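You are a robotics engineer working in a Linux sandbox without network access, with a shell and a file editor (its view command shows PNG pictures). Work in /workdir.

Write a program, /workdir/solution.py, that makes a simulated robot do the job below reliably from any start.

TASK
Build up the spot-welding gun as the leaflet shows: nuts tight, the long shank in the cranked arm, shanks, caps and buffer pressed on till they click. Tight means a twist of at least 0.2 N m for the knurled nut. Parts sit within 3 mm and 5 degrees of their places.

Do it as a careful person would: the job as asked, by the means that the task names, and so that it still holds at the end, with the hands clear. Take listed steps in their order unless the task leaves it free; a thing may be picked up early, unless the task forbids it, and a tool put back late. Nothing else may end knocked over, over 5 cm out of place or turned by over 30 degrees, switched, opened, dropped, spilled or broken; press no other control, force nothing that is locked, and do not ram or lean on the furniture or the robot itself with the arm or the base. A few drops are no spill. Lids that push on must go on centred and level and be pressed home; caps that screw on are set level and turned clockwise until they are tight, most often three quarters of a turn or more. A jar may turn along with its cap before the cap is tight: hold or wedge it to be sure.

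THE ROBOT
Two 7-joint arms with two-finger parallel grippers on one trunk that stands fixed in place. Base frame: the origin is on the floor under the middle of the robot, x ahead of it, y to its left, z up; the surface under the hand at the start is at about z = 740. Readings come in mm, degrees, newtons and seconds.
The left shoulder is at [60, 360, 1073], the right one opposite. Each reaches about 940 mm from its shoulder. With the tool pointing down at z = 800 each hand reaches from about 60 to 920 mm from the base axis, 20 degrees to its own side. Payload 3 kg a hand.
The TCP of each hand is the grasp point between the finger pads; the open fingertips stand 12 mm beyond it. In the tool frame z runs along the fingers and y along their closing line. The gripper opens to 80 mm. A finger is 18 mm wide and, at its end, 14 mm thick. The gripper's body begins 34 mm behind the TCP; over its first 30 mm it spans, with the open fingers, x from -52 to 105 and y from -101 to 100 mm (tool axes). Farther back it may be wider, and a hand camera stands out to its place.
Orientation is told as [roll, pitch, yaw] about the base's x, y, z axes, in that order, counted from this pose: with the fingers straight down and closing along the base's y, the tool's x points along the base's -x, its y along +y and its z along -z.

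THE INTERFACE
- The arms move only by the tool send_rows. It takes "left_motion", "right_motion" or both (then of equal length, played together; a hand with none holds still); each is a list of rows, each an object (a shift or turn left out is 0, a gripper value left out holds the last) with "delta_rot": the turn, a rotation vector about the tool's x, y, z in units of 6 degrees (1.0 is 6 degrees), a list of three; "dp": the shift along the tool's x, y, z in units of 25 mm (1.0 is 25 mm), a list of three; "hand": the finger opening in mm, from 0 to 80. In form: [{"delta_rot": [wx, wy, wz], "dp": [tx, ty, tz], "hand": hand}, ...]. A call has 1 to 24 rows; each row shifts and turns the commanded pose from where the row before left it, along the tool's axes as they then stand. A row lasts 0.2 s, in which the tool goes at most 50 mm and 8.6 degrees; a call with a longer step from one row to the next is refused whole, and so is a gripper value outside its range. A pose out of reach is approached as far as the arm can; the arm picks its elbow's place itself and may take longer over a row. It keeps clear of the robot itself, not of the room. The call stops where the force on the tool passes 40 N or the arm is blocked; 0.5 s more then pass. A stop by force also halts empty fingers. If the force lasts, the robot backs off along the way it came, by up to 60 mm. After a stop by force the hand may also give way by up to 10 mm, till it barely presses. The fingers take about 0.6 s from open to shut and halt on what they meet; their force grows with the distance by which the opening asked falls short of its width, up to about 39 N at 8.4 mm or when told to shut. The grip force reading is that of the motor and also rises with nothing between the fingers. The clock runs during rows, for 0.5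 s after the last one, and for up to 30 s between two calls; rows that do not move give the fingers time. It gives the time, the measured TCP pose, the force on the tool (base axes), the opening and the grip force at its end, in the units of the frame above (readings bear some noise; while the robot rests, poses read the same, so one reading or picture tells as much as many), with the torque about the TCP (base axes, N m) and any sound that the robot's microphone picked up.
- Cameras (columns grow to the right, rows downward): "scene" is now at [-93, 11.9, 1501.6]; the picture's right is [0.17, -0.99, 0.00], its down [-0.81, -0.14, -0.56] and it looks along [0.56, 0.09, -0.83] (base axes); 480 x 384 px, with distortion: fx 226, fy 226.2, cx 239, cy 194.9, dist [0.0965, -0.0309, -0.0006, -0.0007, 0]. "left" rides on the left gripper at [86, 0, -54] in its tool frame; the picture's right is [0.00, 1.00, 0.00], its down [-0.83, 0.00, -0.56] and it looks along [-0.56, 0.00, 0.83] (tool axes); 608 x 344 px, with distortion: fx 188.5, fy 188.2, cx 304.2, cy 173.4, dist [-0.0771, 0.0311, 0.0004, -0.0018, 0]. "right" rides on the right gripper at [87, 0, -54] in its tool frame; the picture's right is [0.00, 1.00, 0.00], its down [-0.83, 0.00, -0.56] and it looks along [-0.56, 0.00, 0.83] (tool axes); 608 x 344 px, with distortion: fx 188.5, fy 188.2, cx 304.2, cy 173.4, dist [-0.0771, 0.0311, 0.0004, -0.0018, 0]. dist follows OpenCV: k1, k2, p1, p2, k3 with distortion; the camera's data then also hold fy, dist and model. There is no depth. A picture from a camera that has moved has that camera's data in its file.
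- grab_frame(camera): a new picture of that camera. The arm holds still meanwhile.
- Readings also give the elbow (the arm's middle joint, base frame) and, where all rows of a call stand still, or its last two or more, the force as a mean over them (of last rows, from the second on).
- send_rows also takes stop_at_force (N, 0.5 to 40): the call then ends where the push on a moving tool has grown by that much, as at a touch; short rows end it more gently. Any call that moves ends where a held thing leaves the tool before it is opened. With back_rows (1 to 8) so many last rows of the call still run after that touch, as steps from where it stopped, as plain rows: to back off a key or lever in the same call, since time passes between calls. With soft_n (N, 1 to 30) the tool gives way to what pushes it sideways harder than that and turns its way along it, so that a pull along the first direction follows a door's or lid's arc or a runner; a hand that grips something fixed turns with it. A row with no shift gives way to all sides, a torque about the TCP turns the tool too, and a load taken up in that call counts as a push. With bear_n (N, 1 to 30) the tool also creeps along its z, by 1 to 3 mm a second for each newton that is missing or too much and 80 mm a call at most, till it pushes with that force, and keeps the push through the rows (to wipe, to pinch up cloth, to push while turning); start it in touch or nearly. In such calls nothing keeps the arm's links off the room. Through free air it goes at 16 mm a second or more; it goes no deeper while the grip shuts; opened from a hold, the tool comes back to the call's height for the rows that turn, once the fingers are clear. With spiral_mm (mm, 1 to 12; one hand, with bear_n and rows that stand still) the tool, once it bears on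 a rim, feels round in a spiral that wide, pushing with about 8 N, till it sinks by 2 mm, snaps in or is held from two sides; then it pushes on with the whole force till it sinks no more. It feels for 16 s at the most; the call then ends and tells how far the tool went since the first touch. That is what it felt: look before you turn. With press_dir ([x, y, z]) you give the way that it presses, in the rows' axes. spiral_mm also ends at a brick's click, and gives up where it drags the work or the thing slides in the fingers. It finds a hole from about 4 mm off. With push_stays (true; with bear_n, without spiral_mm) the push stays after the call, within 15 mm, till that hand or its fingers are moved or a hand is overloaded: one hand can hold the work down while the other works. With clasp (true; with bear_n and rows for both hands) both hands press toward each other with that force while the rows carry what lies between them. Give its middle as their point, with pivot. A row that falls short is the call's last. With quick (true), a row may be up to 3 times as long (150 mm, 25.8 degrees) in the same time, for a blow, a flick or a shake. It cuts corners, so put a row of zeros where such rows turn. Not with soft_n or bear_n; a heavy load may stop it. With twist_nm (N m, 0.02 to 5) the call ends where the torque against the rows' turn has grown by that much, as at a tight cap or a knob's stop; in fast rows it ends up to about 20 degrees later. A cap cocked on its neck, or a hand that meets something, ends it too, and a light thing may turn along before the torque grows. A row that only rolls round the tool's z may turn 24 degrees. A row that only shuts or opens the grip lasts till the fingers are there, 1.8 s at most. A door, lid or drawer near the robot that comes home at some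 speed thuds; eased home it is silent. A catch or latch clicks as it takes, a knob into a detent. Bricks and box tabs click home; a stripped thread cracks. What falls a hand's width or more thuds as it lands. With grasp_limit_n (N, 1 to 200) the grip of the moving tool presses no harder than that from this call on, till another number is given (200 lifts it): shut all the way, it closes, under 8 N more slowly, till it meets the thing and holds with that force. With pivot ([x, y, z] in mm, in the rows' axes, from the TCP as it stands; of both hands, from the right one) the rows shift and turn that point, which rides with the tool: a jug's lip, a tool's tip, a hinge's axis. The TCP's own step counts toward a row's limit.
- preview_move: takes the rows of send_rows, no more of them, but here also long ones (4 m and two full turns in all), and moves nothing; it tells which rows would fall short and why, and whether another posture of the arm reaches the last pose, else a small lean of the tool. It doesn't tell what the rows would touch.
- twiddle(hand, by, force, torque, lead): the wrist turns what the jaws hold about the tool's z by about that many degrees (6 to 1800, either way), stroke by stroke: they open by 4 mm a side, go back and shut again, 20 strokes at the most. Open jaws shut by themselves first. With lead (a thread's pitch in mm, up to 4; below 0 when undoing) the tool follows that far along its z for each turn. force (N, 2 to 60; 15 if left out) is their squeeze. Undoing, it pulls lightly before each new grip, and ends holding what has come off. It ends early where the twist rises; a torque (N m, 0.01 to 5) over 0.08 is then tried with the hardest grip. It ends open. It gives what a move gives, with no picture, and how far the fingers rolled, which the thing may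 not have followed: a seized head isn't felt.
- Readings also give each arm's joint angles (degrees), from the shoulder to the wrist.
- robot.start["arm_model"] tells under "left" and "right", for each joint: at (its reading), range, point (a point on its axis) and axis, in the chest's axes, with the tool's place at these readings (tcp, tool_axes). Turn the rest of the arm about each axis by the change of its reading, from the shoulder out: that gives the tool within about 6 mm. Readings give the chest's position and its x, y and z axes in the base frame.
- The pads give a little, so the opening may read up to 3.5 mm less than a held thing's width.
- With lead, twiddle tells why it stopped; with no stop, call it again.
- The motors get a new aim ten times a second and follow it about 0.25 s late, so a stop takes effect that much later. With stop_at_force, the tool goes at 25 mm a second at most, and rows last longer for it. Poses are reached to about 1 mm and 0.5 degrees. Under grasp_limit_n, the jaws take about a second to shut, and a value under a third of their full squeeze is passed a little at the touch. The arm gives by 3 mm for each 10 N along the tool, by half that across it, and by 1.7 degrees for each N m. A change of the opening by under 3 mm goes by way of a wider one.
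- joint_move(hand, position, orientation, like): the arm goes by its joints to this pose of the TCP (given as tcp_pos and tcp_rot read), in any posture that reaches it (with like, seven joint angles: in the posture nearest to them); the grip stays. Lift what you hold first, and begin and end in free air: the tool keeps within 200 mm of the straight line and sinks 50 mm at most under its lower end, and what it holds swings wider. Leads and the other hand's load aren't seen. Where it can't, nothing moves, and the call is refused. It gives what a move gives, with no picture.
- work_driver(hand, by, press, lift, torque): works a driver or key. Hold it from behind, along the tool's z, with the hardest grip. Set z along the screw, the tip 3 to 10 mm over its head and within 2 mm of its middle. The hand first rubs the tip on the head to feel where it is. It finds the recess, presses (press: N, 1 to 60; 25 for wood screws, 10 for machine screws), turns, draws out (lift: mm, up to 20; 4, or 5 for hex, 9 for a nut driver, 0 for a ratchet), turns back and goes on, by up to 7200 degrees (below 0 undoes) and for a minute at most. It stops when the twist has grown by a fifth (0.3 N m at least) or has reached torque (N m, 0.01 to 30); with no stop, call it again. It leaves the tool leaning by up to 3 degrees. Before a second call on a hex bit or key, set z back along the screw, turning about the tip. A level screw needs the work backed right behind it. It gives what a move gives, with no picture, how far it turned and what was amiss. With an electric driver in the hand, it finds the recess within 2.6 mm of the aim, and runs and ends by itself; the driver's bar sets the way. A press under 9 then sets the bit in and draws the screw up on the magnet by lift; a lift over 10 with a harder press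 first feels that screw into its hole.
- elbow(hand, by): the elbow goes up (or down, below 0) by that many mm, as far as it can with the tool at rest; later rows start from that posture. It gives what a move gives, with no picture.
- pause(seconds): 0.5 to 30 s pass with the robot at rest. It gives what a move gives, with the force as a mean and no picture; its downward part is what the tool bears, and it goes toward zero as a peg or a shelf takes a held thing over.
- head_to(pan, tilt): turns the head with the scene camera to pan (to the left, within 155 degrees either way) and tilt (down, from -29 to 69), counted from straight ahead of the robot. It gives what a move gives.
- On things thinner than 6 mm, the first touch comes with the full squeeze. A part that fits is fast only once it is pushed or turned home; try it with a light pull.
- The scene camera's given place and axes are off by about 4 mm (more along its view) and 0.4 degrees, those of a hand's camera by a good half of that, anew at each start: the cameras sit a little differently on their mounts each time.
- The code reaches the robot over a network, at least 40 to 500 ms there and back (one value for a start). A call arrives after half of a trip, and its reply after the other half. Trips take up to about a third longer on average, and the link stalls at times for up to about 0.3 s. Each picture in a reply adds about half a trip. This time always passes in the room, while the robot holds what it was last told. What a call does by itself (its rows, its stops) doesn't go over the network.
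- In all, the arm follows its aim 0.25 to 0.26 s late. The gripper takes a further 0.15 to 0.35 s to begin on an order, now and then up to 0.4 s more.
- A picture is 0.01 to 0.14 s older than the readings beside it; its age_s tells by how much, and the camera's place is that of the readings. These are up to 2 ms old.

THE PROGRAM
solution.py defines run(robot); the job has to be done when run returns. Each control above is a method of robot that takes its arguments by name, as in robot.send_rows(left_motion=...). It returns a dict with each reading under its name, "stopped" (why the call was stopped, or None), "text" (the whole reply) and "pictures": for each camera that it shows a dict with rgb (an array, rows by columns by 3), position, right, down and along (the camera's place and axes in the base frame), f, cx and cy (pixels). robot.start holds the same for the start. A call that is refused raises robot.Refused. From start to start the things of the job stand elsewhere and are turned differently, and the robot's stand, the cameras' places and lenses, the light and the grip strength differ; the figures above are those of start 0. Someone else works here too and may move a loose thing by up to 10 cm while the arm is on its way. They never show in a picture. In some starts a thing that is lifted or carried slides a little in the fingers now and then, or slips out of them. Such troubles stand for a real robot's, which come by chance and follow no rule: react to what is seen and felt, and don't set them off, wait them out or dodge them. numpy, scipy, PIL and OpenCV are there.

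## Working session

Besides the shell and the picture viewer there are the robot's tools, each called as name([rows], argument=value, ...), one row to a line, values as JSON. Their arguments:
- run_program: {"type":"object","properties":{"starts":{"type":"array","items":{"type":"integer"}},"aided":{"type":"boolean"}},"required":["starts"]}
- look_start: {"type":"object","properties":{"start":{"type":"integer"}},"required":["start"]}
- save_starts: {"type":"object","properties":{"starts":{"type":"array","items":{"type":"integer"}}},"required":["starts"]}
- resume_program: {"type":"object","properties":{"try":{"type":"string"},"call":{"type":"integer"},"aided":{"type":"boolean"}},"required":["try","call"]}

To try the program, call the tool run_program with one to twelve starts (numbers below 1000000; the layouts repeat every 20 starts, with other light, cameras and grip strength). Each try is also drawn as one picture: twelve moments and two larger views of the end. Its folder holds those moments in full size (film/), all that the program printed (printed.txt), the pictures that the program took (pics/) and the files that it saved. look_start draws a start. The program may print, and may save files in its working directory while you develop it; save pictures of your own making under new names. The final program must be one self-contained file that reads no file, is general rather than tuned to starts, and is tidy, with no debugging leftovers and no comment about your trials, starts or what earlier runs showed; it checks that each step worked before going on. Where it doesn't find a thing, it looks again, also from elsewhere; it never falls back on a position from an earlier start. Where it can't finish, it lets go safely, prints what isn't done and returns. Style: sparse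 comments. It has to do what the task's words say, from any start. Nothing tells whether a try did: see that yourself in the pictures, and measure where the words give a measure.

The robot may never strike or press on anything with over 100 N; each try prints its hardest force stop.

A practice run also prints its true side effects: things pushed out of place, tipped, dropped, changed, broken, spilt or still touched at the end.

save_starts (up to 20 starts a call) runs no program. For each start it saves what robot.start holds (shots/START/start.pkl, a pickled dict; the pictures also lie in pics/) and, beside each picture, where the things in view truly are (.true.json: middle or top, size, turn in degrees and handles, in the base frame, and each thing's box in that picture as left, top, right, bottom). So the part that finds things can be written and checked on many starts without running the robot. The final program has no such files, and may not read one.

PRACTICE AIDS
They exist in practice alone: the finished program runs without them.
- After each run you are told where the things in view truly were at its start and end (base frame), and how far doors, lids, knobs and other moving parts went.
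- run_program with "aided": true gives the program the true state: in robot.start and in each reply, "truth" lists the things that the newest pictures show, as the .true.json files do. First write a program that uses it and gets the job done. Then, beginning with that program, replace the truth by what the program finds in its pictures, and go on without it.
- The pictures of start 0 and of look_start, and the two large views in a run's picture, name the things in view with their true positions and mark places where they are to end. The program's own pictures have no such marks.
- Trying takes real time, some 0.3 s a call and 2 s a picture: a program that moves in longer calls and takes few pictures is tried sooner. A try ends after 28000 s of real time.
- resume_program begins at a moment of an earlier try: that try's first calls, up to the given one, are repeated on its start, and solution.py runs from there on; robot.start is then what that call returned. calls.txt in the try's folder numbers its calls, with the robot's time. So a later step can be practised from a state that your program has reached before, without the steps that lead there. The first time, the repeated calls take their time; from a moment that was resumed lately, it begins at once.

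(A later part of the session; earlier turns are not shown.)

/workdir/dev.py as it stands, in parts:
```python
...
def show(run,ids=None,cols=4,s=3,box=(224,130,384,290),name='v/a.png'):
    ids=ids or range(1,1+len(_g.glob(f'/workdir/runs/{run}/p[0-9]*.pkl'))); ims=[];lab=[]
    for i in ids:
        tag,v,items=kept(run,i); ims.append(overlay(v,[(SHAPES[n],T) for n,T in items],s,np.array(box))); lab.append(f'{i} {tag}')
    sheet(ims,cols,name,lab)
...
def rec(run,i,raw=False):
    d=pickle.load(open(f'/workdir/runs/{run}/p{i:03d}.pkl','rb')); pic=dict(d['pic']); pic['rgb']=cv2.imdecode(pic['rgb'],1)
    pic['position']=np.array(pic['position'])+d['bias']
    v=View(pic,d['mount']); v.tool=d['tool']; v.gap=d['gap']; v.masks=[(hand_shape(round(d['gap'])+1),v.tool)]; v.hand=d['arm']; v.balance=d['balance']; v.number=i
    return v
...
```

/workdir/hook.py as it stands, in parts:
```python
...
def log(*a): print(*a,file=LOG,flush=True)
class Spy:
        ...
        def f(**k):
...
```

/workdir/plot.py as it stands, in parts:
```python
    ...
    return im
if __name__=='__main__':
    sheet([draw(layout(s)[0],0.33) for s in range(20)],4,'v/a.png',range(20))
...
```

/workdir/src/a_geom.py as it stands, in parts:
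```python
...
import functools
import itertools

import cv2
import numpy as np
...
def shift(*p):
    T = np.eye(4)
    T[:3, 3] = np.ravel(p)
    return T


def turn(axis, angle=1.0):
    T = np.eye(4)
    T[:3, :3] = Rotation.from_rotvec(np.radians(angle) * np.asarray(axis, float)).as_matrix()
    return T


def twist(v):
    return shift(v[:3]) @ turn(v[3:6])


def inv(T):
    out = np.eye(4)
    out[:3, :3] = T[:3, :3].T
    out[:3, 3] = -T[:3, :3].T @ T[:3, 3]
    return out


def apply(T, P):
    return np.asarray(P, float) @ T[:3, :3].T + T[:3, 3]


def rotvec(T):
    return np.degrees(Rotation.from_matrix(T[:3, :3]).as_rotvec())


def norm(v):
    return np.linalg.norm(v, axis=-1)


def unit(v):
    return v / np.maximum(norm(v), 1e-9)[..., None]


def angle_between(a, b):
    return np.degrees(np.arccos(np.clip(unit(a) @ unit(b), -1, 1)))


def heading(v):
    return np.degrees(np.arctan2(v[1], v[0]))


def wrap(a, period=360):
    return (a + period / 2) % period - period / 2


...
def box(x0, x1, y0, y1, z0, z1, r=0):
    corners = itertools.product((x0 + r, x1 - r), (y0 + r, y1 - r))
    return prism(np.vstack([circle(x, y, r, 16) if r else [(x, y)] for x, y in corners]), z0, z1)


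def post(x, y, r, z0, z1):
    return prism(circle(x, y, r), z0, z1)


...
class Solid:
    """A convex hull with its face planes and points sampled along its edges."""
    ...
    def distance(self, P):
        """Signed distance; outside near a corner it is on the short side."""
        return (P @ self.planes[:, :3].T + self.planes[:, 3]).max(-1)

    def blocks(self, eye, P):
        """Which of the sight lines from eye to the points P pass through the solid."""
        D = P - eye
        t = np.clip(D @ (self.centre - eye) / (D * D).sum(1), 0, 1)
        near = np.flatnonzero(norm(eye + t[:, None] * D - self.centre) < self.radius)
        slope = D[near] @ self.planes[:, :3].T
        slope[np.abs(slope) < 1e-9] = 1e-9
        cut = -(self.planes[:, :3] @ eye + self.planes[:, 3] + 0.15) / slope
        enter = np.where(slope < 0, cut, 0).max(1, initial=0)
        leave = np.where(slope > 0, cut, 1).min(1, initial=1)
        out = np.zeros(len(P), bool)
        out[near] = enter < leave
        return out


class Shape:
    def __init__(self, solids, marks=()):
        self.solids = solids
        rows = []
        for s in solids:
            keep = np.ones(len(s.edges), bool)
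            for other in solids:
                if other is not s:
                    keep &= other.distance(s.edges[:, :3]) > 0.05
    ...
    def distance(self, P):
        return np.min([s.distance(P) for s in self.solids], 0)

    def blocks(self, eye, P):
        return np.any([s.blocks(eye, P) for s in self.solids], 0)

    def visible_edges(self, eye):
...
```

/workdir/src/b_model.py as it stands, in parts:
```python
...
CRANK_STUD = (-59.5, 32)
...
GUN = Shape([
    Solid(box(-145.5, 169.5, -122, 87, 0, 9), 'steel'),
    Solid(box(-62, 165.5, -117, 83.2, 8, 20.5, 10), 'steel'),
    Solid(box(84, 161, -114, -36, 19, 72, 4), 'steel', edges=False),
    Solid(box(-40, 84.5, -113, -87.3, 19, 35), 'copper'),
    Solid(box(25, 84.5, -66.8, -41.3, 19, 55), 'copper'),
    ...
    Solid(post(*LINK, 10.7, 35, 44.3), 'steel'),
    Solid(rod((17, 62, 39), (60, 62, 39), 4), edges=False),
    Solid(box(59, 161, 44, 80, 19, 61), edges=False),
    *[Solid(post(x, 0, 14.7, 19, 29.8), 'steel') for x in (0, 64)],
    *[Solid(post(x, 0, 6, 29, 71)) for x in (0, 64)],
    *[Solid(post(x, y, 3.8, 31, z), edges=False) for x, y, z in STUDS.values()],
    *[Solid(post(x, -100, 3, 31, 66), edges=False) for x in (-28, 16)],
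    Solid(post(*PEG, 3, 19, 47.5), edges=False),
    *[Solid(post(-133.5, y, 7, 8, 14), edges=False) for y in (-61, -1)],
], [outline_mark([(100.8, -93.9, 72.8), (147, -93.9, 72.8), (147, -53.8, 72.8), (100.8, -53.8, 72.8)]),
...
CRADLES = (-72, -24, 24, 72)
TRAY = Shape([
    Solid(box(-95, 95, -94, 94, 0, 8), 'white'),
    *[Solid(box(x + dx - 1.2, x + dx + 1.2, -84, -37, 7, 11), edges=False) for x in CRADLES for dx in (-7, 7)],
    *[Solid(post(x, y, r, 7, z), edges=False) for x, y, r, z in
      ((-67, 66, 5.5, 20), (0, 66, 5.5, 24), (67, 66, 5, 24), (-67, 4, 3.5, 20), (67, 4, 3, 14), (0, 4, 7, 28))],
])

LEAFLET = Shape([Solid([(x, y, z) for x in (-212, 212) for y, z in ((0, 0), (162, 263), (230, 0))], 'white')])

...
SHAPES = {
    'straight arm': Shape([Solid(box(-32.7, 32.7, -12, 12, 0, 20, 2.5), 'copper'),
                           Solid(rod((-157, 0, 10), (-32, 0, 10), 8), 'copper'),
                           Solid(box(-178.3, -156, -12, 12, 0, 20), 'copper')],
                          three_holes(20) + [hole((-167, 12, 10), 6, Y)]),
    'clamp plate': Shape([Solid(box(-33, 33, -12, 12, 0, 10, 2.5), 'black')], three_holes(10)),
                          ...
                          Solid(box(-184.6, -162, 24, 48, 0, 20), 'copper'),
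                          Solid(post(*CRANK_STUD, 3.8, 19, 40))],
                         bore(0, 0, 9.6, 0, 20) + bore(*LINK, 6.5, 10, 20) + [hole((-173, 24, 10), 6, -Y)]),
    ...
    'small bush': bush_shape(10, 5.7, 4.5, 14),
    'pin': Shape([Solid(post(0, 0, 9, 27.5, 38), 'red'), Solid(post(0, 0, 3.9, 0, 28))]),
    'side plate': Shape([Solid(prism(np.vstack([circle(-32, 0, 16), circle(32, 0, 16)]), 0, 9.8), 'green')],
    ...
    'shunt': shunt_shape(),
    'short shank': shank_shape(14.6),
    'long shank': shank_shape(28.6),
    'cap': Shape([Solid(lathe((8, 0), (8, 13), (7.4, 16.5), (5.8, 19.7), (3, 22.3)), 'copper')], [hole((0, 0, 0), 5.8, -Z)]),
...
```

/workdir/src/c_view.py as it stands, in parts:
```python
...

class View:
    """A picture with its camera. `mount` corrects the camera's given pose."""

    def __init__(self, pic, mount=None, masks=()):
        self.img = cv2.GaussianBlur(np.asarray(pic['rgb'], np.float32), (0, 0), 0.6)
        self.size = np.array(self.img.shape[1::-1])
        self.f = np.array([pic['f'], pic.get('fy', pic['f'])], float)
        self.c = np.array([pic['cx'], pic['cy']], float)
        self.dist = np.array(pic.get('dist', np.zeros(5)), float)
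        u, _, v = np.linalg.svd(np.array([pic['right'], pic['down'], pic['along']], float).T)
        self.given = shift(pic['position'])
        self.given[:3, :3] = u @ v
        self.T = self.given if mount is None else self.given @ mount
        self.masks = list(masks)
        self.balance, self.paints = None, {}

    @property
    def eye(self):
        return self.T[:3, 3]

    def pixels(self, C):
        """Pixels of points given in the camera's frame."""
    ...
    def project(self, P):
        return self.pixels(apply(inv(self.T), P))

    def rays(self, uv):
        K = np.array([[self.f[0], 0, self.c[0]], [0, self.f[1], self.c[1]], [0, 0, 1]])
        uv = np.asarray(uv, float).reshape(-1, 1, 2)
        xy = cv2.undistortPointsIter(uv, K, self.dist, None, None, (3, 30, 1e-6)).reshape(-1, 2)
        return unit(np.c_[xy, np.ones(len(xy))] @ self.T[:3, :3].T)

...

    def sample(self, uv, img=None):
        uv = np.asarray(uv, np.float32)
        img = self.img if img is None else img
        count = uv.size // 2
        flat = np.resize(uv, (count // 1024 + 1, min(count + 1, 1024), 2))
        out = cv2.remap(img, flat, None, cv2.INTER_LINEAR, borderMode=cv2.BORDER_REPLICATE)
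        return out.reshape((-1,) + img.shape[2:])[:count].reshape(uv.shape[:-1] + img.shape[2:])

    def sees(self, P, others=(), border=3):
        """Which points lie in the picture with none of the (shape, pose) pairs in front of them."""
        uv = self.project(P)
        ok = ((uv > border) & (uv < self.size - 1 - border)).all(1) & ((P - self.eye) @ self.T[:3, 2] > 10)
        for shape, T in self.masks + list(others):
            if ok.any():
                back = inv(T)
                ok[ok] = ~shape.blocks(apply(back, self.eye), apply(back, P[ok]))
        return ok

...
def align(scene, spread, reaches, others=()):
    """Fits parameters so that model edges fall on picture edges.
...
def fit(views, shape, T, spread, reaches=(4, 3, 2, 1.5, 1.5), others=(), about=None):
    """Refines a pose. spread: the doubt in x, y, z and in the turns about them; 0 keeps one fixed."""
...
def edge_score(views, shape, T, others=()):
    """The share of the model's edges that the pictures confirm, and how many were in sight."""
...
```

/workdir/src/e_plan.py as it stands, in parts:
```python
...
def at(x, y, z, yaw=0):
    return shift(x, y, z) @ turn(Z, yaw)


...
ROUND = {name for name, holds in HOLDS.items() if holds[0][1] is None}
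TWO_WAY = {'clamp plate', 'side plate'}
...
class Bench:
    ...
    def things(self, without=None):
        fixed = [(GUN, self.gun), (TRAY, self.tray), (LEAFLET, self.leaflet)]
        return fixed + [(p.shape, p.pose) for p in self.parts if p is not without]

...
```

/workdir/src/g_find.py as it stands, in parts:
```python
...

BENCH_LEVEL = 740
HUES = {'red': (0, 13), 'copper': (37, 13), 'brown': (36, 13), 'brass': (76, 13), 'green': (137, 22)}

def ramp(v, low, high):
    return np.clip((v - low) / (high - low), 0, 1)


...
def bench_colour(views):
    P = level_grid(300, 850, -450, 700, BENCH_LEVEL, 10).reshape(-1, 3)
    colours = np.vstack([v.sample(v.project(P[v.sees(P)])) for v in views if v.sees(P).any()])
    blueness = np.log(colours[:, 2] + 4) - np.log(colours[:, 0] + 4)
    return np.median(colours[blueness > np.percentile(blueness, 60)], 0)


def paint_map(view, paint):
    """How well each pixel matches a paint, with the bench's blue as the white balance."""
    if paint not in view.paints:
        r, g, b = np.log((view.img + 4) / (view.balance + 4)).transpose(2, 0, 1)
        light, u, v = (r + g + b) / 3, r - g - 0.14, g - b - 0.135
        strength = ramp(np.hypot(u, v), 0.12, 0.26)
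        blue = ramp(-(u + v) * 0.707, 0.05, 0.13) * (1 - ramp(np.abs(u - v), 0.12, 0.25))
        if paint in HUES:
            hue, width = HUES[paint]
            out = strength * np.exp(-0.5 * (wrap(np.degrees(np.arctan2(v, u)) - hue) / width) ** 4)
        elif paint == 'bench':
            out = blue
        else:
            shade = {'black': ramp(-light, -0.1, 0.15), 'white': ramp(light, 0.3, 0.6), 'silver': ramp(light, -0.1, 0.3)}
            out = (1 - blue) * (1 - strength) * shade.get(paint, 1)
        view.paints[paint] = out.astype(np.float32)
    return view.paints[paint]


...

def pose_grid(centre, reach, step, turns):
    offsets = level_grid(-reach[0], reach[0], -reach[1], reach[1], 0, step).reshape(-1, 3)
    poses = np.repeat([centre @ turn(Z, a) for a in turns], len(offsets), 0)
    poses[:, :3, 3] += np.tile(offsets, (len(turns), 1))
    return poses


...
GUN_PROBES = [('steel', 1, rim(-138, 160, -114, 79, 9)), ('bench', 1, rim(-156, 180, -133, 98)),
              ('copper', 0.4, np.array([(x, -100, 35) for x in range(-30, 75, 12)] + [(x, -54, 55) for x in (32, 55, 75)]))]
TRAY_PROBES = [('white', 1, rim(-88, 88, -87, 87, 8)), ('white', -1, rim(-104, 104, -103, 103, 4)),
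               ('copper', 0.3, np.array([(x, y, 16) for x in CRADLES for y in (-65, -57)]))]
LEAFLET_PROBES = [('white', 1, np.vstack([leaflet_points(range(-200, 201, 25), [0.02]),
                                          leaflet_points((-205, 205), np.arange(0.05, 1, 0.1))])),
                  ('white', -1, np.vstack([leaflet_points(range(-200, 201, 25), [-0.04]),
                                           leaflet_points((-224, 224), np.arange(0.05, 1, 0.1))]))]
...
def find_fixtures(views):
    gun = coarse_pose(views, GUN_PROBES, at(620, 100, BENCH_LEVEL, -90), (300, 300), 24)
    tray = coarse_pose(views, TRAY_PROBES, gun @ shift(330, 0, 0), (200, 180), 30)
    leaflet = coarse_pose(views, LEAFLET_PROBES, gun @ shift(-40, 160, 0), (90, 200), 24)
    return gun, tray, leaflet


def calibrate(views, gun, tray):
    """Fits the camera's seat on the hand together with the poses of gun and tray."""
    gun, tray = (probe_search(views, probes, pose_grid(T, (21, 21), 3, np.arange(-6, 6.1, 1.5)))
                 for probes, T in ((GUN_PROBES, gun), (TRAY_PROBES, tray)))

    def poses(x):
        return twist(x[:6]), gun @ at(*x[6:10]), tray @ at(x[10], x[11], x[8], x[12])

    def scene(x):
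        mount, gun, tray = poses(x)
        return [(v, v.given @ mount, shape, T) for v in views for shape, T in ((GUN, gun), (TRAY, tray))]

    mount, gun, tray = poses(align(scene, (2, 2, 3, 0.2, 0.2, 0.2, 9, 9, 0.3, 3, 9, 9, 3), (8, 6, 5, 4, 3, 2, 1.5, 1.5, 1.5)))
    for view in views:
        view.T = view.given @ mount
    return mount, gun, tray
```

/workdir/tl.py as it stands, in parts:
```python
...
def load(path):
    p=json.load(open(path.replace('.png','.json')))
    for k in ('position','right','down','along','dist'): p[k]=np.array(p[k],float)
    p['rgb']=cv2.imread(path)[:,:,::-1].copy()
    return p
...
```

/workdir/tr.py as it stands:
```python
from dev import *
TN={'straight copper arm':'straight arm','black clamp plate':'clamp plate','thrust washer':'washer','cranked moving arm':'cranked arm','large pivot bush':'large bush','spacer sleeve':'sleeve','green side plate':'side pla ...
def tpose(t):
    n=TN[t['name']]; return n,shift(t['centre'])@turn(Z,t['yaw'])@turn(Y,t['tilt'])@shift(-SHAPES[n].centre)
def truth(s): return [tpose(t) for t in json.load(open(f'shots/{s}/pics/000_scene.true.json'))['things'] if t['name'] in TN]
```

View /workdir/v/a.png

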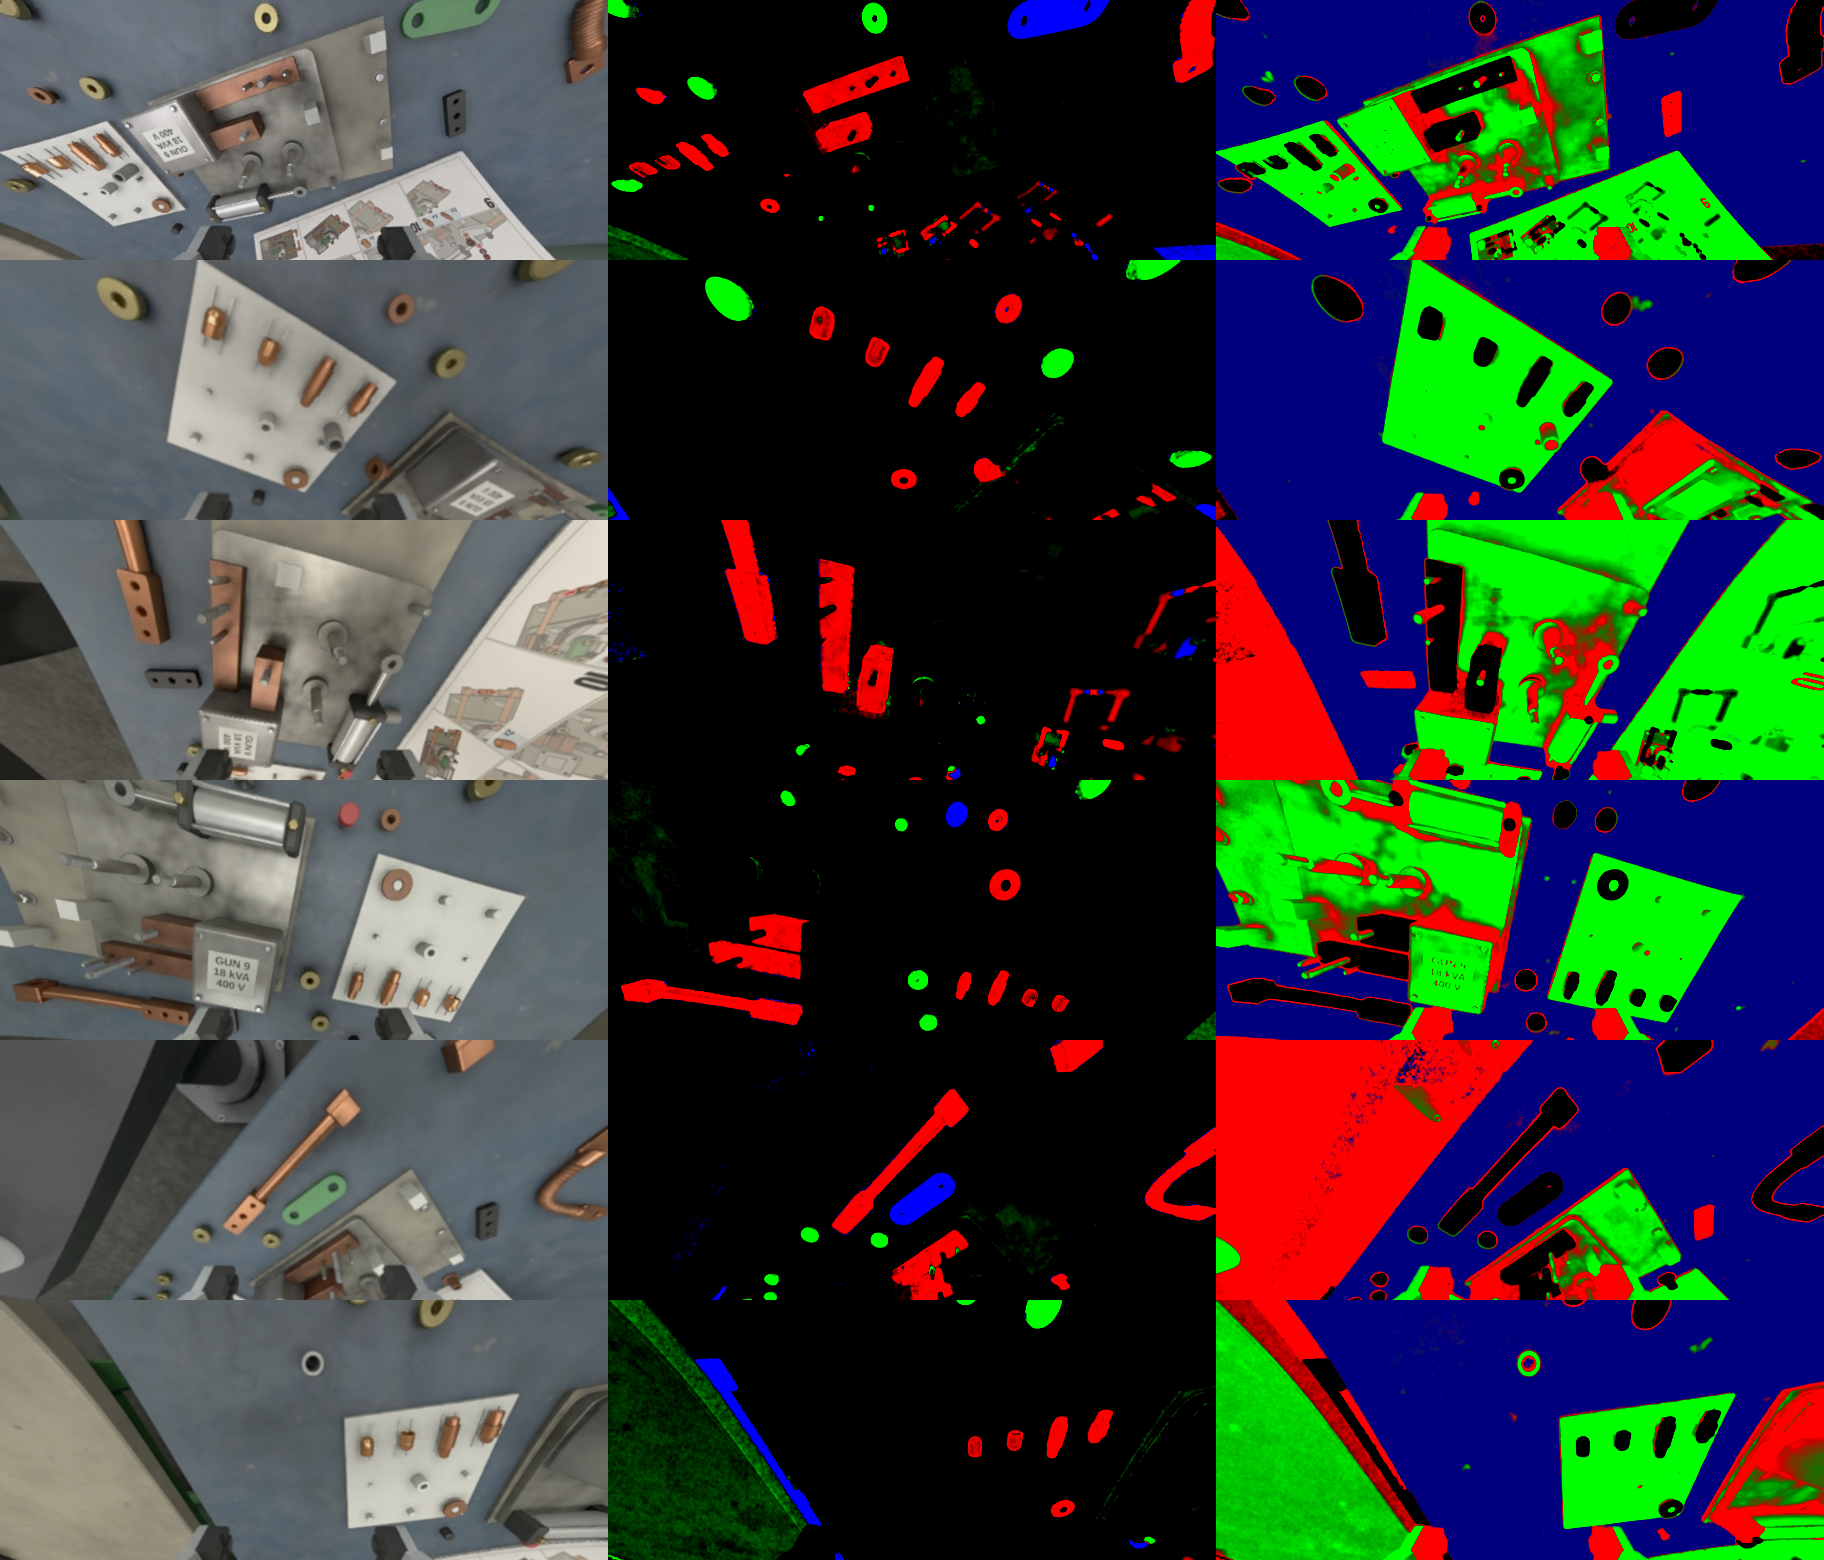

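```bash
cd /workdir && python - <<'E'
p='src/a_geom.py'; s=open(p).read()
old=s[s.index("    def blocks(self, eye, P):\n        \"\"\"Which of the sight"):s.index("class Shape:")]
new='''    def entry(self, eye, rays):
        """How far each ray from the eye goes before it enters the solid."""
        to_centre = self.centre - eye
        near = np.flatnonzero(rays @ to_centre > np.sqrt(max(to_centre @ to_centre - self.radius ** 2, 0)))
        slope = rays[near] @ self.planes[:, :3].T
        slope[np.abs(slope) < 1e-9] = 1e-9
        cut = -(self.planes[:, :3] @ eye + self.planes[:, 3] + 0.15) / slope
        enter = np.where(slope < 0, cut, 0).max(1, initial=0)
        out = np.full(len(rays), np.inf)
        out[near] = np.where(enter < np.where(slope > 0, cut, np.inf).min(1, initial=np.inf), enter, np.inf)
        return out


'''
s=s.replace(old,new)
s=s.replace('''        return np.any([s.blocks(eye, P) for s in self.solids], 0)
''','''        rays = unit(P - eye)
        return np.min([s.entry(eye, rays) for s in self.solids], 0) < norm(P - eye)
''')
open(p,'w').write(s)

p='src/b_model.py'; s=open(p).read()
s=s.replace("'brown'","'copper'")
s=s.replace("""    *[Solid(box(x + dx - 1.2, x + dx + 1.2, -84, -37, 7, 11), edges=False) for x in CRADLES for dx in (-7, 7)],
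    *[Solid(post(x, y, r, 7, z), edges=False) for x, y, r, z in
      ((-67, 66, 5.5, 20),""","""    *[Solid(box(x + dx - 1.2, x + dx + 1.2, -84, -37, 7, 11), 'steel', edges=False) for x in CRADLES for dx in (-7, 7)],
    *[Solid(post(x, y, r, 7, z), 'steel', edges=False) for x, y, r, z in
      ((-67, 66, 5.5, 20), (-67, 66, 9, 15),""")
s=s.replace("(230, 0))], 'white')])","(230, 0))])])")
s=s.replace("Solid(post(x, 0, 6, 29, 71))","Solid(post(x, 0, 6, 29, 71), 'steel')").replace("31, z), edges=False)","31, z), 'steel', edges=False)").replace("31, 66), edges=False)","31, 66), 'steel', edges=False)")
s=s.replace("(60, 62, 39), 4), edges","(60, 62, 39), 4), 'steel', edges").replace("19, 47.5), edges","19, 47.5), 'steel', edges").replace("7, 8, 14), edges","7, 8, 14), 'steel', edges").replace("Solid(box(59, 161, 44, 80, 19, 61), edges","Solid(box(59, 161, 44, 80, 19, 61), 'black', edges")
s=s.replace("Solid(post(*CRANK_STUD, 3.8, 19, 40))","Solid(post(*CRANK_STUD, 3.8, 19, 40), 'steel')").replace("Solid(post(0, 0, 3.9, 0, 28))","Solid(post(0, 0, 3.9, 0, 28), 'steel')")
open(p,'w').write(s)

p='src/c_view.py'; s=open(p).read()
s=s.replace('''class View:
''','''PAINTS = [None, 'bench', 'steel', 'white', 'silver', 'grey', 'black', 'copper', 'brass', 'red', 'green']
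BENCH_LEVEL = 740


@functools.cache
def lens_rays(size, f, c, dist):
    """The direction of every second pixel, in the camera's frame."""
    uv = np.stack(np.meshgrid(np.arange(0.5, size[0], 2), np.arange(0.5, size[1], 2)), -1).reshape(-1, 1, 2)
    K = np.array([[f[0], 0, c[0]], [0, f[1], c[1]], [0, 0, 1]])
    xy = cv2.undistortPointsIter(uv, K, np.array(dist), None, None, (3, 30, 1e-6))[:, 0]
    return unit(np.c_[xy, np.ones(len(xy))])


class View:
''')
old=s[s.index("    def rays(self, uv):"):s.index("    def sample(self")]
new='''    def expect(self, things):
        """Draws the known things, to tell for each pixel how far off they are and of what paint."""
        rays = lens_rays(*map(tuple, (self.size, self.f, self.c, self.dist)))
        depth = (BENCH_LEVEL - self.eye[2]) / np.minimum(rays @ self.T[2, :3], -0.01)
        paint = np.full(len(rays), PAINTS.index('bench'), np.uint8)
        for shape, T in self.masks + list(things):
            seat = inv(T) @ self.T
            to_centre = apply(inv(seat), shape.centre)
            near = np.flatnonzero(rays @ to_centre > np.sqrt(max(to_centre @ to_centre - shape.radius ** 2, 0))
                                  - 1e3 * (norm(to_centre) < shape.radius))
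            turned = rays[near] @ seat[:3, :3].T
            for solid in shape.solids:
                entry = solid.entry(seat[:3, 3], turned)
                paint[near[entry < depth[near]]] = PAINTS.index(solid.paint)
                depth[near] = np.minimum(depth[near], entry)
        self.depth, self.expected = (cv2.resize(a.reshape(self.size[1] // 2, -1), self.size, interpolation=cv2.INTER_NEAREST)
                                     for a in (depth.astype(np.float32), paint))
        return self

'''
s=s.replace(old,new)
s=s.replace("        self.balance, self.paints = None, {}\n","        self.balance = self.depth = self.expected = None\n")
s=s.replace('''        for shape, T in self.masks + list(others):
            if ok.any():''','''        if self.depth is not None:
            ok &= norm(P - self.eye) < self.sample(uv, self.depth) + 4
        for shape, T in list(others) + (self.masks if self.depth is None else []):
            if ok.any():''')
open(p,'w').write(s)

p='src/g_find.py'; s=open(p).read()
s=s.replace("BENCH_LEVEL = 740\n","").replace("'brown': (36, 13), ","")
old=s[s.index("def paint_map("):s.index("def pose_grid")]
new='''def paint_maps(view, paints):
    """How well each pixel matches each paint, with the bench's blue as the white balance."""
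    r, g, b = np.log((view.img + 4) / (view.balance + 4).astype(np.float32)).transpose(2, 0, 1)
    light, u, v = (r + g + b) / 3, r - g - 0.14, g - b - 0.135
    strength, hue = ramp(np.hypot(u, v), 0.12, 0.26), np.degrees(np.arctan2(v, u))
    blue = ramp(-(u + v) * 0.707, 0.05, 0.13) * (1 - ramp(np.abs(u - v), 0.12, 0.25))
    neutral = (1 - blue) * (1 - strength)
    maps = {'bench': blue, 'steel': neutral, 'grey': neutral, 'black': neutral * ramp(-light, -0.1, 0.15),
            'white': neutral * ramp(light, 0.3, 0.6), 'silver': neutral * ramp(light, -0.1, 0.3)}
    if 'grey' in paints and view.expected is not None:
        shaded = ramp(cv2.dilate(light, np.ones((31, 31))) - light, 0.2, 0.45)
        maps['grey'] = neutral * np.where(view.expected == PAINTS.index('bench'), 1, shaded)
    for paint in set(paints) & set(HUES):
        maps[paint] = strength * np.exp(-0.5 * (wrap(hue - HUES[paint][0]) / HUES[paint][1]) ** 4)
    return np.dstack([maps[paint] for paint in paints]).astype(np.float32)


def probe_search(views, probes, poses):
    """The pose at which groups of points (paint, weight, points) fall best on their paints."""
    total = np.zeros(len(poses))
    for view in views:
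        maps = paint_maps(view, [paint for paint, _, _ in probes])
        placed = inv(view.T) @ poses
        for k, (_, weight, P) in enumerate(probes):
            uv = view.pixels((P @ placed[:, :3, :3].transpose(0, 2, 1) + placed[:, None, :3, 3]).astype(np.float32))
            inside = ((uv > 0) & (uv < view.size - 1)).all(-1)
            total += weight * np.where(inside, view.sample(uv, maps[..., k].copy()), 0.3).mean(1)
    return poses[total.argmax()]


'''
s=s.replace(old,new)
old=s[s.index("def calibrate"):]
new='''def calibrate(views, gun, tray):
    """Fits the camera's seat on the hand together with the poses of gun and tray."""
    def poses(x):
        return twist(x[:6]), gun @ at(*x[6:10]), tray @ at(x[10], x[11], x[8], x[12])

    def scene(x):
        mount, gun, tray = poses(x)
        return [(v, v.given @ mount, shape, T) for v in views for shape, T in ((GUN, gun), (TRAY, tray))]

    mount, gun, tray = poses(align(scene, (2, 2, 3, 0.2, 0.2, 0.2, 9, 9, 0.3, 3, 9, 9, 3), (8, 6, 4, 3, 2, 1.5, 1.5)))
    for view in views:
        view.T = view.given @ mount
    return mount, gun, tray


def closer_pose(views, probes, T):
    return probe_search(views, probes, pose_grid(T, (21, 21), 3, range(-6, 7, 2)))
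'''
s=s.replace(old,new)
open(p,'w').write(s)
E
cat > src/h_parts.py <<'E'


# The tilts about its x at which a part can lie, and the paints before which each paint does not show.
RESTS = {'nut': (0, 180, 90), 'buffer': (0, 180, 90), 'sleeve': (0, 90), 'large bush': (0, 180, 73), 'small bush': (0, 180, 67),
         'pin': (0, 180, 85), 'short shank': (90,), 'long shank': (90,), 'cap': (90, 0)}
HIDDEN_BY = {'copper': ['copper'], 'brass': ['brass'], 'red': ['red'], 'green': ['green'], 'black': ['black', 'grey'],
             'grey': ['grey', 'black', 'silver', 'steel'], 'silver': ['grey', 'silver', 'steel', 'white']}
CELL = 4


def paints_of(shape):
    return sorted({s.paint for s in shape.solids} & set(HIDDEN_BY))


def evidence(view, paints):
    """For each paint and pixel: whether it shows, and whether it could be told from the known things there."""
    telling = [~np.isin(view.expected, [PAINTS.index(p) for p in HIDDEN_BY[paint] + [None]]) for paint in paints]
    telling = np.dstack([cv2.erode(t.astype(np.float32), np.ones((5, 5))) for t in telling])
    return paint_maps(view, paints), telling


class Volume:
    """Cells of the space over the bench, each with the pictures' agreement that a paint is there."""

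    def __init__(self, views, paints, low, high):
        self.low = np.r_[low[:2], BENCH_LEVEL + CELL / 2]
        self.shape = tuple(((high - self.low) / CELL).astype(int) + 1)
        P = (np.indices(self.shape).reshape(3, -1).T * CELL + self.low).astype(np.float32)
        doubt, weight = np.zeros((2, len(P), len(paints)), np.float32)
        for view in views:
            index = np.flatnonzero(norm(P - view.eye.astype(np.float32)) < 430)
            index = index[view.sees(P[index])]
            uv, nearness = view.project(P[index]), (200 / norm(P[index] - view.eye)) ** 2
            shows, telling = evidence(view, paints)
            for k in range(len(paints)):
                w = view.sample(uv, telling[..., k].copy()) * nearness
                doubt[index, k] += w * (1 - view.sample(uv, shows[..., k].copy()))
                weight[index, k] += w
        agreement = np.exp(-3 * doubt / (weight + 1e-3)) * weight / (weight + 0.1)
        self.cells = {paint: agreement[:, k].reshape(self.shape) for k, paint in enumerate(paints)}

    def matches(self, name, rotation):
        """The scores and places at which the part, so turned, fills cells of its paints and has none around it."""
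        groups = template(name, rotation)
        paint, inside, _ = groups[0]
        anchor = inside[norm(inside - inside.mean(0)).argmin()]
        places = np.argwhere(self.cells[paint] > 0.4) - anchor
        places = places[places[:, 2] >= 0]
        score = -0.012 * places[:, 2]
        for paint, inside, around in groups:
            for probes, weight in ((inside, 1), (around, -1)):
                cells = np.ravel_multi_index((places[:, None] + probes).T, self.shape, 'clip')
                score += weight * self.cells[paint].ravel()[cells].mean(0) / len(groups)
        return score, places * CELL + self.low - CELL / 2 * Z


def standing(name, rotation):
    """The part's pose, so turned, with its middle over the origin and its lowest point at zero."""
    shape, T = SHAPES[name], turn(Z, rotation[1]) @ turn(X, rotation[0])
    return shift(*-apply(T, shape.centre)[:2], -apply(T, shape.points)[:, 2].min()) @ T


def template(name, rotation):
    shape, T = SHAPES[name], standing(name, rotation)
    corners = apply(T, shape.points) / CELL
    low, high = np.floor(corners.min(0) - (2, 2, 0)).astype(int), np.ceil(corners.max(0) + (3, 3, 0)).astype(int)
    cells = np.indices(high - low).reshape(3, -1).T + low
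    P = apply(inv(T), (cells + Z / 2) * CELL)
    distances = np.array([s.distance(P) for s in shape.solids])
    groups = []
    for paint in paints_of(shape):
        own = distances[[s.paint == paint for s in shape.solids]].min(0)
        inside = cells[own < 0]
        around = cells[(own < 8) & (distances.min(0) > 3.5) & (cells[:, 2] >= inside[:, 2].min()) & (cells[:, 2] <= inside[:, 2].max())]
        groups.append((paint, *(np.random.default_rng(0).permutation(c)[:70] for c in (inside, around))))
    return groups


def rotations(name):
    if name not in ROUND:
        return [(0, yaw) for yaw in range(0, 180 if name in TWO_WAY else 360, 5)]
    return [(tilt, yaw) for tilt in RESTS.get(name, (0,)) for yaw in (range(0, 360, 20) if tilt % 180 else (0,))]


def candidates(volume, name, count):
    """The likeliest poses of a part: for each of a few places, the best of each way to lie there."""
    found = []
    for rotation in rotations(name):
        score, places = volume.matches(name, rotation)
        for _ in range(count):
            if len(score) and score.max() > 0.15:
                k = score.argmax()
                found.append((score[k], shift(places[k]) @ standing(name, rotation), places[k]))
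                score[norm((places - places[k])[:, :2]) < 16] = 0
    kept, spots = [], []
    for score, T, place in sorted(found, key=lambda f: -f[0]):
        spot = next((s for s in spots if norm((s[0] - place)[:2]) < 16), None)
        if spot is None and len(spots) < count:
            spots.append(spot := (place, score, []))
        axis = T[:3, 2 if name in ROUND else 0]
        if spot and score > 0.7 * spot[1] and len(spot[2]) < 4 and all(angle_between(axis, a) > 50 for a in spot[2]):
            spot[2].append(axis)
            kept.append(T)
    return kept


def rested(shape, T, things):
    """The pose brought onto whatever is under the part, if that is near."""
    P = apply(T, shape.points)
    floor, under = P[:, 2].min(), apply(T, shape.centre)
    levels = [BENCH_LEVEL]
    for other, pose in things:
        for solid in other.solids:
            top = apply(pose, solid.points)[:, 2].max()
            if top < floor + 4 and solid.distance(apply(inv(pose), [(*under[:2], top - 0.5)]))[0] < 1:
                levels.append(top)
    return shift(0, 0, max(levels) - floor) @ T if floor - max(levels) < 9 else T


def nearest_views(views, point, count):
    seeing = [v for v in views if v.sees(point[None], border=8)[0]]
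    return sorted(seeing, key=lambda v: norm(v.eye - point))[:count]


def paint_score(views, shape, T):
    """The share of the part's outline with its paint on the inside, less that with the paint outside too."""
    paints, total, count = paints_of(shape), 0.0, 1e-6
    for view in views:
        uv = [view.project(apply(T, s.points)) for s in shape.solids]
        low = np.clip(np.vstack(uv).min(0).astype(int) - 8, 0, view.size)
        high = np.clip(np.vstack(uv).max(0).astype(int) + 9, 0, view.size)
        if (high - low).min() < 8:
            continue
        window = view.window(low, high)
        shows, telling = evidence(window, paints)
        in_sight = window.depth > norm(apply(T, shape.centre) - view.eye) - shape.radius / 3
        masks = np.zeros((len(uv), *in_sight.shape), np.uint8)
        for mask, points in zip(masks, uv):
            cv2.fillConvexPoly(mask, cv2.convexHull(((points - low) * 8).astype(np.int32)), 1, shift=3)
        whole = cv2.dilate(masks.max(0), np.ones((3, 3)))
        for k, paint in enumerate(paints):
            own = masks[[s.paint == paint for s in shape.solids]].max(0)
            inside = cv2.erode(own, np.ones((3, 3))) * telling[..., k] * in_sight
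            outside = cv2.dilate(own, np.ones((11, 11))) * (1 - whole) * telling[..., k] * in_sight
            total += (inside * shows[..., k]).sum()
            count += inside.sum() + (outside * shows[..., k]).sum()
    return total / count


def refined(views, name, T, doubt, others=()):
    """The pose that fits the pictures best near T, and how well it fits."""
    shape = SHAPES[name]
    upright = name in ROUND and abs(T[2, 2]) > 0.95
    spread = (doubt, doubt, 0.3, 0, 0, 0 if upright else doubt * 90 / shape.radius)
    T = fit(views, shape, T, spread, (5, 3, 2, 1.5) if doubt > 2 else (2.5, 1.5, 1.5), others)
    return T, np.sqrt(edge_score(views, shape, T, others)[0]) * paint_score(views, shape, T)


def sightings(volume, views, things, name, count):
    found = []
    for T in candidates(volume, name, count):
        T = rested(SHAPES[name], T, things)
        near = nearest_views(views, apply(T, SHAPES[name].centre), 4)
        if near:
            T, quality = refined(near, name, T, 3)
            found.append((quality, name, T))
    return found
E
python - <<'E'
p='/workdir/src/c_view.py'; s=open(p).read()
s=s.replace('''    def sample(self, uv''','''    def window(self, low, high):
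        cut = np.s_[low[1]:high[1], low[0]:high[0]]
        return SimpleNamespace(img=self.img[cut], depth=self.depth[cut], expected=self.expected[cut], balance=self.balance)

    def sample(self, uv''')
open(p,'w').write(s)
p='/workdir/src/a_geom.py'; s=open(p).read()
s=s.replace("import itertools\n","import itertools\nfrom types import SimpleNamespace\n")
open(p,'w').write(s)
E
cat > c1.py <<'E'
from tr import *
import glob as _g,os
def base(run):
    V=[rec(run,i) for i in range(1,20)]; f=f'runs/{run}/cal.pkl'
    for h in ('left','right'):
        vs=[v for v in V if v.hand==h]; bal=bench_colour(vs)
        for v in vs: v.balance=bal
    if not os.path.exists(f):
        sc=View(pickle.load(open(_g.glob(f'runs/{run}/scene*.pkl')[0],'rb'))); sc.balance=bench_colour([sc]); g,tr,lf=find_fixtures([sc]); out={}
        for h in ('right','left'):
            vs=[v for v in V if v.hand==h]; t=time.time()
            if h=='right': g=closer_pose(vs,GUN_PROBES,g); tr=closer_pose(vs,TRAY_PROBES,tr)
            m,g,tr=calibrate(vs,g,tr); out[h]=m,g,tr
            print(run,h,m[:3,3],rotvec(m),'gun',g[:3,3],round(heading(g[:,0]),2),'tray',tr[:2,3],round(heading(tr[:,0]),1),'%.2f %d'%edge_score(vs,GUN,g),'%.2f %d'%edge_score(vs,TRAY,tr),'%.1fs'%(time.time()-t))
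        lf2=closer_pose(V,LEAFLET_PROBES,lf); lf3=fit(V,LEAFLET,lf2,(9,9,0,0,0,3),(8,6,4,3,2),[(GUN,g)]); print('  leaflet',(lf2-lf)[:2,3],(lf3-lf2)[:2,3],'%.2f %d'%edge_score(V,LEAFLET,lf3,[(GUN,g)]))
        pickle.dump((out,lf3),open(f,'wb'))
    out,lf=pickle.load(open(f,'rb')); d=out['right'][1][:3,3]-out['left'][1][:3,3]
    for v in V:
        if v.hand=='left': v.given=shift(d)@v.given; v.tool=shift(d)@v.tool; v.masks=[(v.masks[0][0],v.tool)]
        v.T=v.given@out[v.hand][0]
    return V,Bench(*out['right'][1:],lf)
if __name__=='__main__':
  for run in sys.argv[1:]:
    V,b=base(run); t=time.time()
    for v in V: v.expect(b.things())
    t1=time.time(); vol=Volume(V,list(HIDDEN_BY),np.array([200,-520]),np.array([960,780,790])); t2=time.time(); print('expect %.1f volume %.1f'%(t1-t,t2-t1))
    tru=truth(int(run.split('start')[1])%20)
    for n in SHAPES:
        t=time.time(); S=sorted(sightings(vol,V,b.things(),n,{'nut':6}.get(n,3 if n not in ROUND else 7 if 'copper' in paints_of(SHAPES[n]) else 3)),key=lambda s:-s[0]); o=[]
        for q,_,T in S[:6 if n=='nut' else 4]:
            c=apply(T,SHAPES[n].centre); e=min([norm(c-apply(U,SHAPES[n].centre)) for m,U in tru if m==n]+[999])
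            o.append('%.2f %s t%d y%d'%(q,'e%.1f'%e if e<20 else c.round().astype(int),angle_between(T[:3,2],Z),heading(T[:3,2 if n in ROUND else 0])))
        print('%-12s %.1fs %d:'%(n,time.time()-t,len(S)),' | '.join(o))
E
export OMP_NUM_THREADS=1; python c1.py 009_start5 009_start7
```

```text
009_start5 right [ 1.54 -3.03 -1.05] [ 0.09 -0.05 -0.16] gun [546.35 189.75 740.03] -90.0 tray [ 522.02 -154.07] -90.2 0.54 4655 0.73 3200 4.3s
009_start5 left [-0.98  0.99  0.85] [-0.01 -0.11 -0.27] gun [546.86 190.51 739.85] -89.95 tray [ 522.7  -153.45] -90.1 0.76 3385 0.75 1487 2.0s
  leaflet [-21.  -6.] [ 0.2  -1.01] 0.36 4696
expect 1.4 volume 8.2
straight arm 5.6s 6: 0.83 e2.1 t0 y-86 | 0.63 e11.6 t0 y-86 | 0.61 e16.2 t0 y-86 | 0.58 e1.4 t0 y93
clamp plate  15.4s 6: 0.82 e0.7 t0 y10 | 0.39 e0.2 t0 y170 | 0.34 [586 432 745] t0 y10 | 0.23 [ 394 -456  745] t0 y0
nut          2.6s 22: 0.79 e0.6 t0 y0 | 0.74 e1.0 t0 y0 | 0.74 e1.1 t0 y0 | 0.69 e0.9 t0 y0 | 0.67 e0.8 t0 y0 | 0.54 e5.7 t89 y-31
buffer       8.3s 12: 0.72 e0.9 t0 y0 | 0.69 e0.5 t180 y-90 | 0.45 e0.6 t89 y-68 | 0.43 e2.1 t89 y107
washer       0.6s 7: 0.69 e0.8 t0 y0 | 0.43 [528   1 754] t0 y0 | 0.40 [429 589 743] t0 y0 | 0.39 [549 567 742] t0 y0
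sleeve       10.3s 12: 0.58 e7.9 t0 y0 | 0.43 [584 431 750] t89 y-171 | 0.42 [584 431 750] t89 y8 | 0.42 [546 425 750] t89 y16
cranked arm  8.4s 3: 0.65 e1.0 t0 y-92 | 0.34 e14.8 t0 y-89 | 0.23 [312 412 760] t0 y94
large bush   4.0s 26: 0.74 e1.3 t73 y-90 | 0.51 [309 392 752] t73 y-86 | 0.43 [345 631 752] t73 y-74 | 0.42 e5.4 t73 y132
small bush   3.7s 27: 0.76 [ 382 -100  747] t0 y0 | 0.46 [ 384 -100  748] t67 y141 | 0.46 [ 383 -100  748] t67 y-144 | 0.40 [465 -80 756] t67 y-80
pin          0.8s 5: 0.79 e0.3 t0 y0 | 0.55 e18.6 t85 y-13 | 0.52 e18.5 t85 y-22 | 0.51 e19.1 t85 y107
side plate   5.4s 3: 0.92 e0.8 t0 y83 | 0.57 e11.4 t0 y83 | 0.49 [441 381 745] t0 y83
shunt        5.5s 5: 0.81 e0.9 t0 y29 | 0.19 [300 587 747] t0 y85 | 0.17 [280 229 747] t0 y103 | 0.12 [272 235 747] t0 y177
short shank  2.5s 14: 0.77 [459 -81 756] t89 y0 | 0.63 [459 -81 756] t89 y179 | 0.62 [ 472 -128  756] t89 y179 | 0.53 [ 465 -129  756] t89 y6
long shank   2.3s 14: 0.80 [ 466 -128  756] t89 y179 | 0.71 [ 466 -128  756] t89 y0 | 0.51 [436 570 748] t89 y128 | 0.49 [529 553 748] t89 y33
cap          3.3s 25: 0.60 [467 -81 756] t89 y0 | 0.60 [ 452 -128  756] t89 y-179 | 0.53 [459 -81 756] t89 y-179 | 0.46 [ 480 -128  756] t89 y1
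009_start7 right [-0.35  0.25  1.03] [ 0.34  0.19 -0.08] gun [746.72 240.39 739.69] -90.08 tray [720.67 -98.91] -91.4 0.60 4974 0.72 4324 4.5s
009_start7 left [ 0.11 -0.47  2.02] [-0.09 -0.03 -0.3 ] gun [745.58 240.77 739.71] -89.98 tray [719.94 -98.67] -91.4 0.72 3500 0.71 1710 2.1s
  leaflet [-6. -3.] [-0.53  6.72] 0.33 3016
expect 1.6 volume 8.7
straight arm 4.4s 5: 0.72 e0.5 t0 y-89 | 0.51 e13.8 t0 y-89 | 0.50 e14.5 t0 y-89 | 0.47 e1.5 t0 y90
clamp plate  22.8s 3: 0.38 [451 683 745] t0 y89 | 0.35 [451 704 745] t0 y90 | 0.27 [456 668 761] t0 y90
nut          2.4s 20: 0.79 e1.0 t0 y0 | 0.79 e1.0 t0 y0 | 0.78 e0.8 t0 y0 | 0.77 e0.9 t0 y0 | 0.76 e1.6 t0 y0 | 0.54 e6.1 t89 y123
buffer       10.5s 12: 0.72 e1.2 t0 y0 | 0.70 e0.7 t180 y-90 | 0.58 e1.1 t89 y-94 | 0.50 e0.9 t89 y90
washer       0.7s 7: 0.74 e0.7 t0 y0 | 0.42 [561 389 754] t0 y0 | 0.42 [847 689 742] t0 y0 | 0.39 [560 204 754] t0 y0
sleeve       13.7s 12: 0.66 e2.2 t89 y10 | 0.65 e2.4 t89 y-169 | 0.47 [589 143 750] t89 y-171 | 0.47 [589 143 750] t89 y8
cranked arm  8.4s 4: 0.64 e0.9 t0 y-90 | 0.27 e16.5 t0 y-95 | 0.22 [551 300 760] t0 y-90 | 0.08 [564 297 760] t0 y92
large bush   3.9s 28: 0.41 [579 695 752] t73 y-73 | 0.40 [565 387 752] t73 y129 | 0.39 [558 392 752] t73 y-45 | 0.39 [557 201 752] t73 y14
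small bush   2.7s 21: 0.43 [665 -25 756] t67 y-84 | 0.40 [683 -72 756] t66 y-163 | 0.38 [664 -25 755] t0 y0 | 0.37 [648 -73 755] t0 y0
pin          0.9s 5: 0.81 e1.0 t0 y0 | 0.54 e19.9 t85 y-169 | 0.49 e18.9 t85 y88 | 0.49 e19.1 t85 y136
side plate   1.6s 3: 0.91 e0.9 t0 y118 | 0.60 e10.4 t0 y117 | 0.44 [715 488 745] t0 y118
shunt        4.8s 4: 0.80 e1.4 t0 y-153 | 0.18 [526 230 747] t0 y106 | 0.15 [521 236 747] t0 y165 | 0.14 [733 765 747] t0 y26
short shank  2.4s 14: 0.85 [659 -25 756] t89 y-1 | 0.69 [659 -25 756] t89 y178 | 0.57 [658 -73 756] t89 y172 | 0.52 [659 -72 756] t89 y9
long shank   2.3s 14: 0.84 [664 -72 756] t89 y178 | 0.68 [664 -72 756] t89 y1 | 0.53 [838 692 748] t89 y107 | 0.51 [734 719 748] t89 y35
cap          3.2s 26: 0.68 [667 -25 756] t89 y-1 | 0.58 [659 -25 756] t89 y178 | 0.56 [650 -71 756] t89 y179 | 0.50 [657 -72 756] t89 y-1
```

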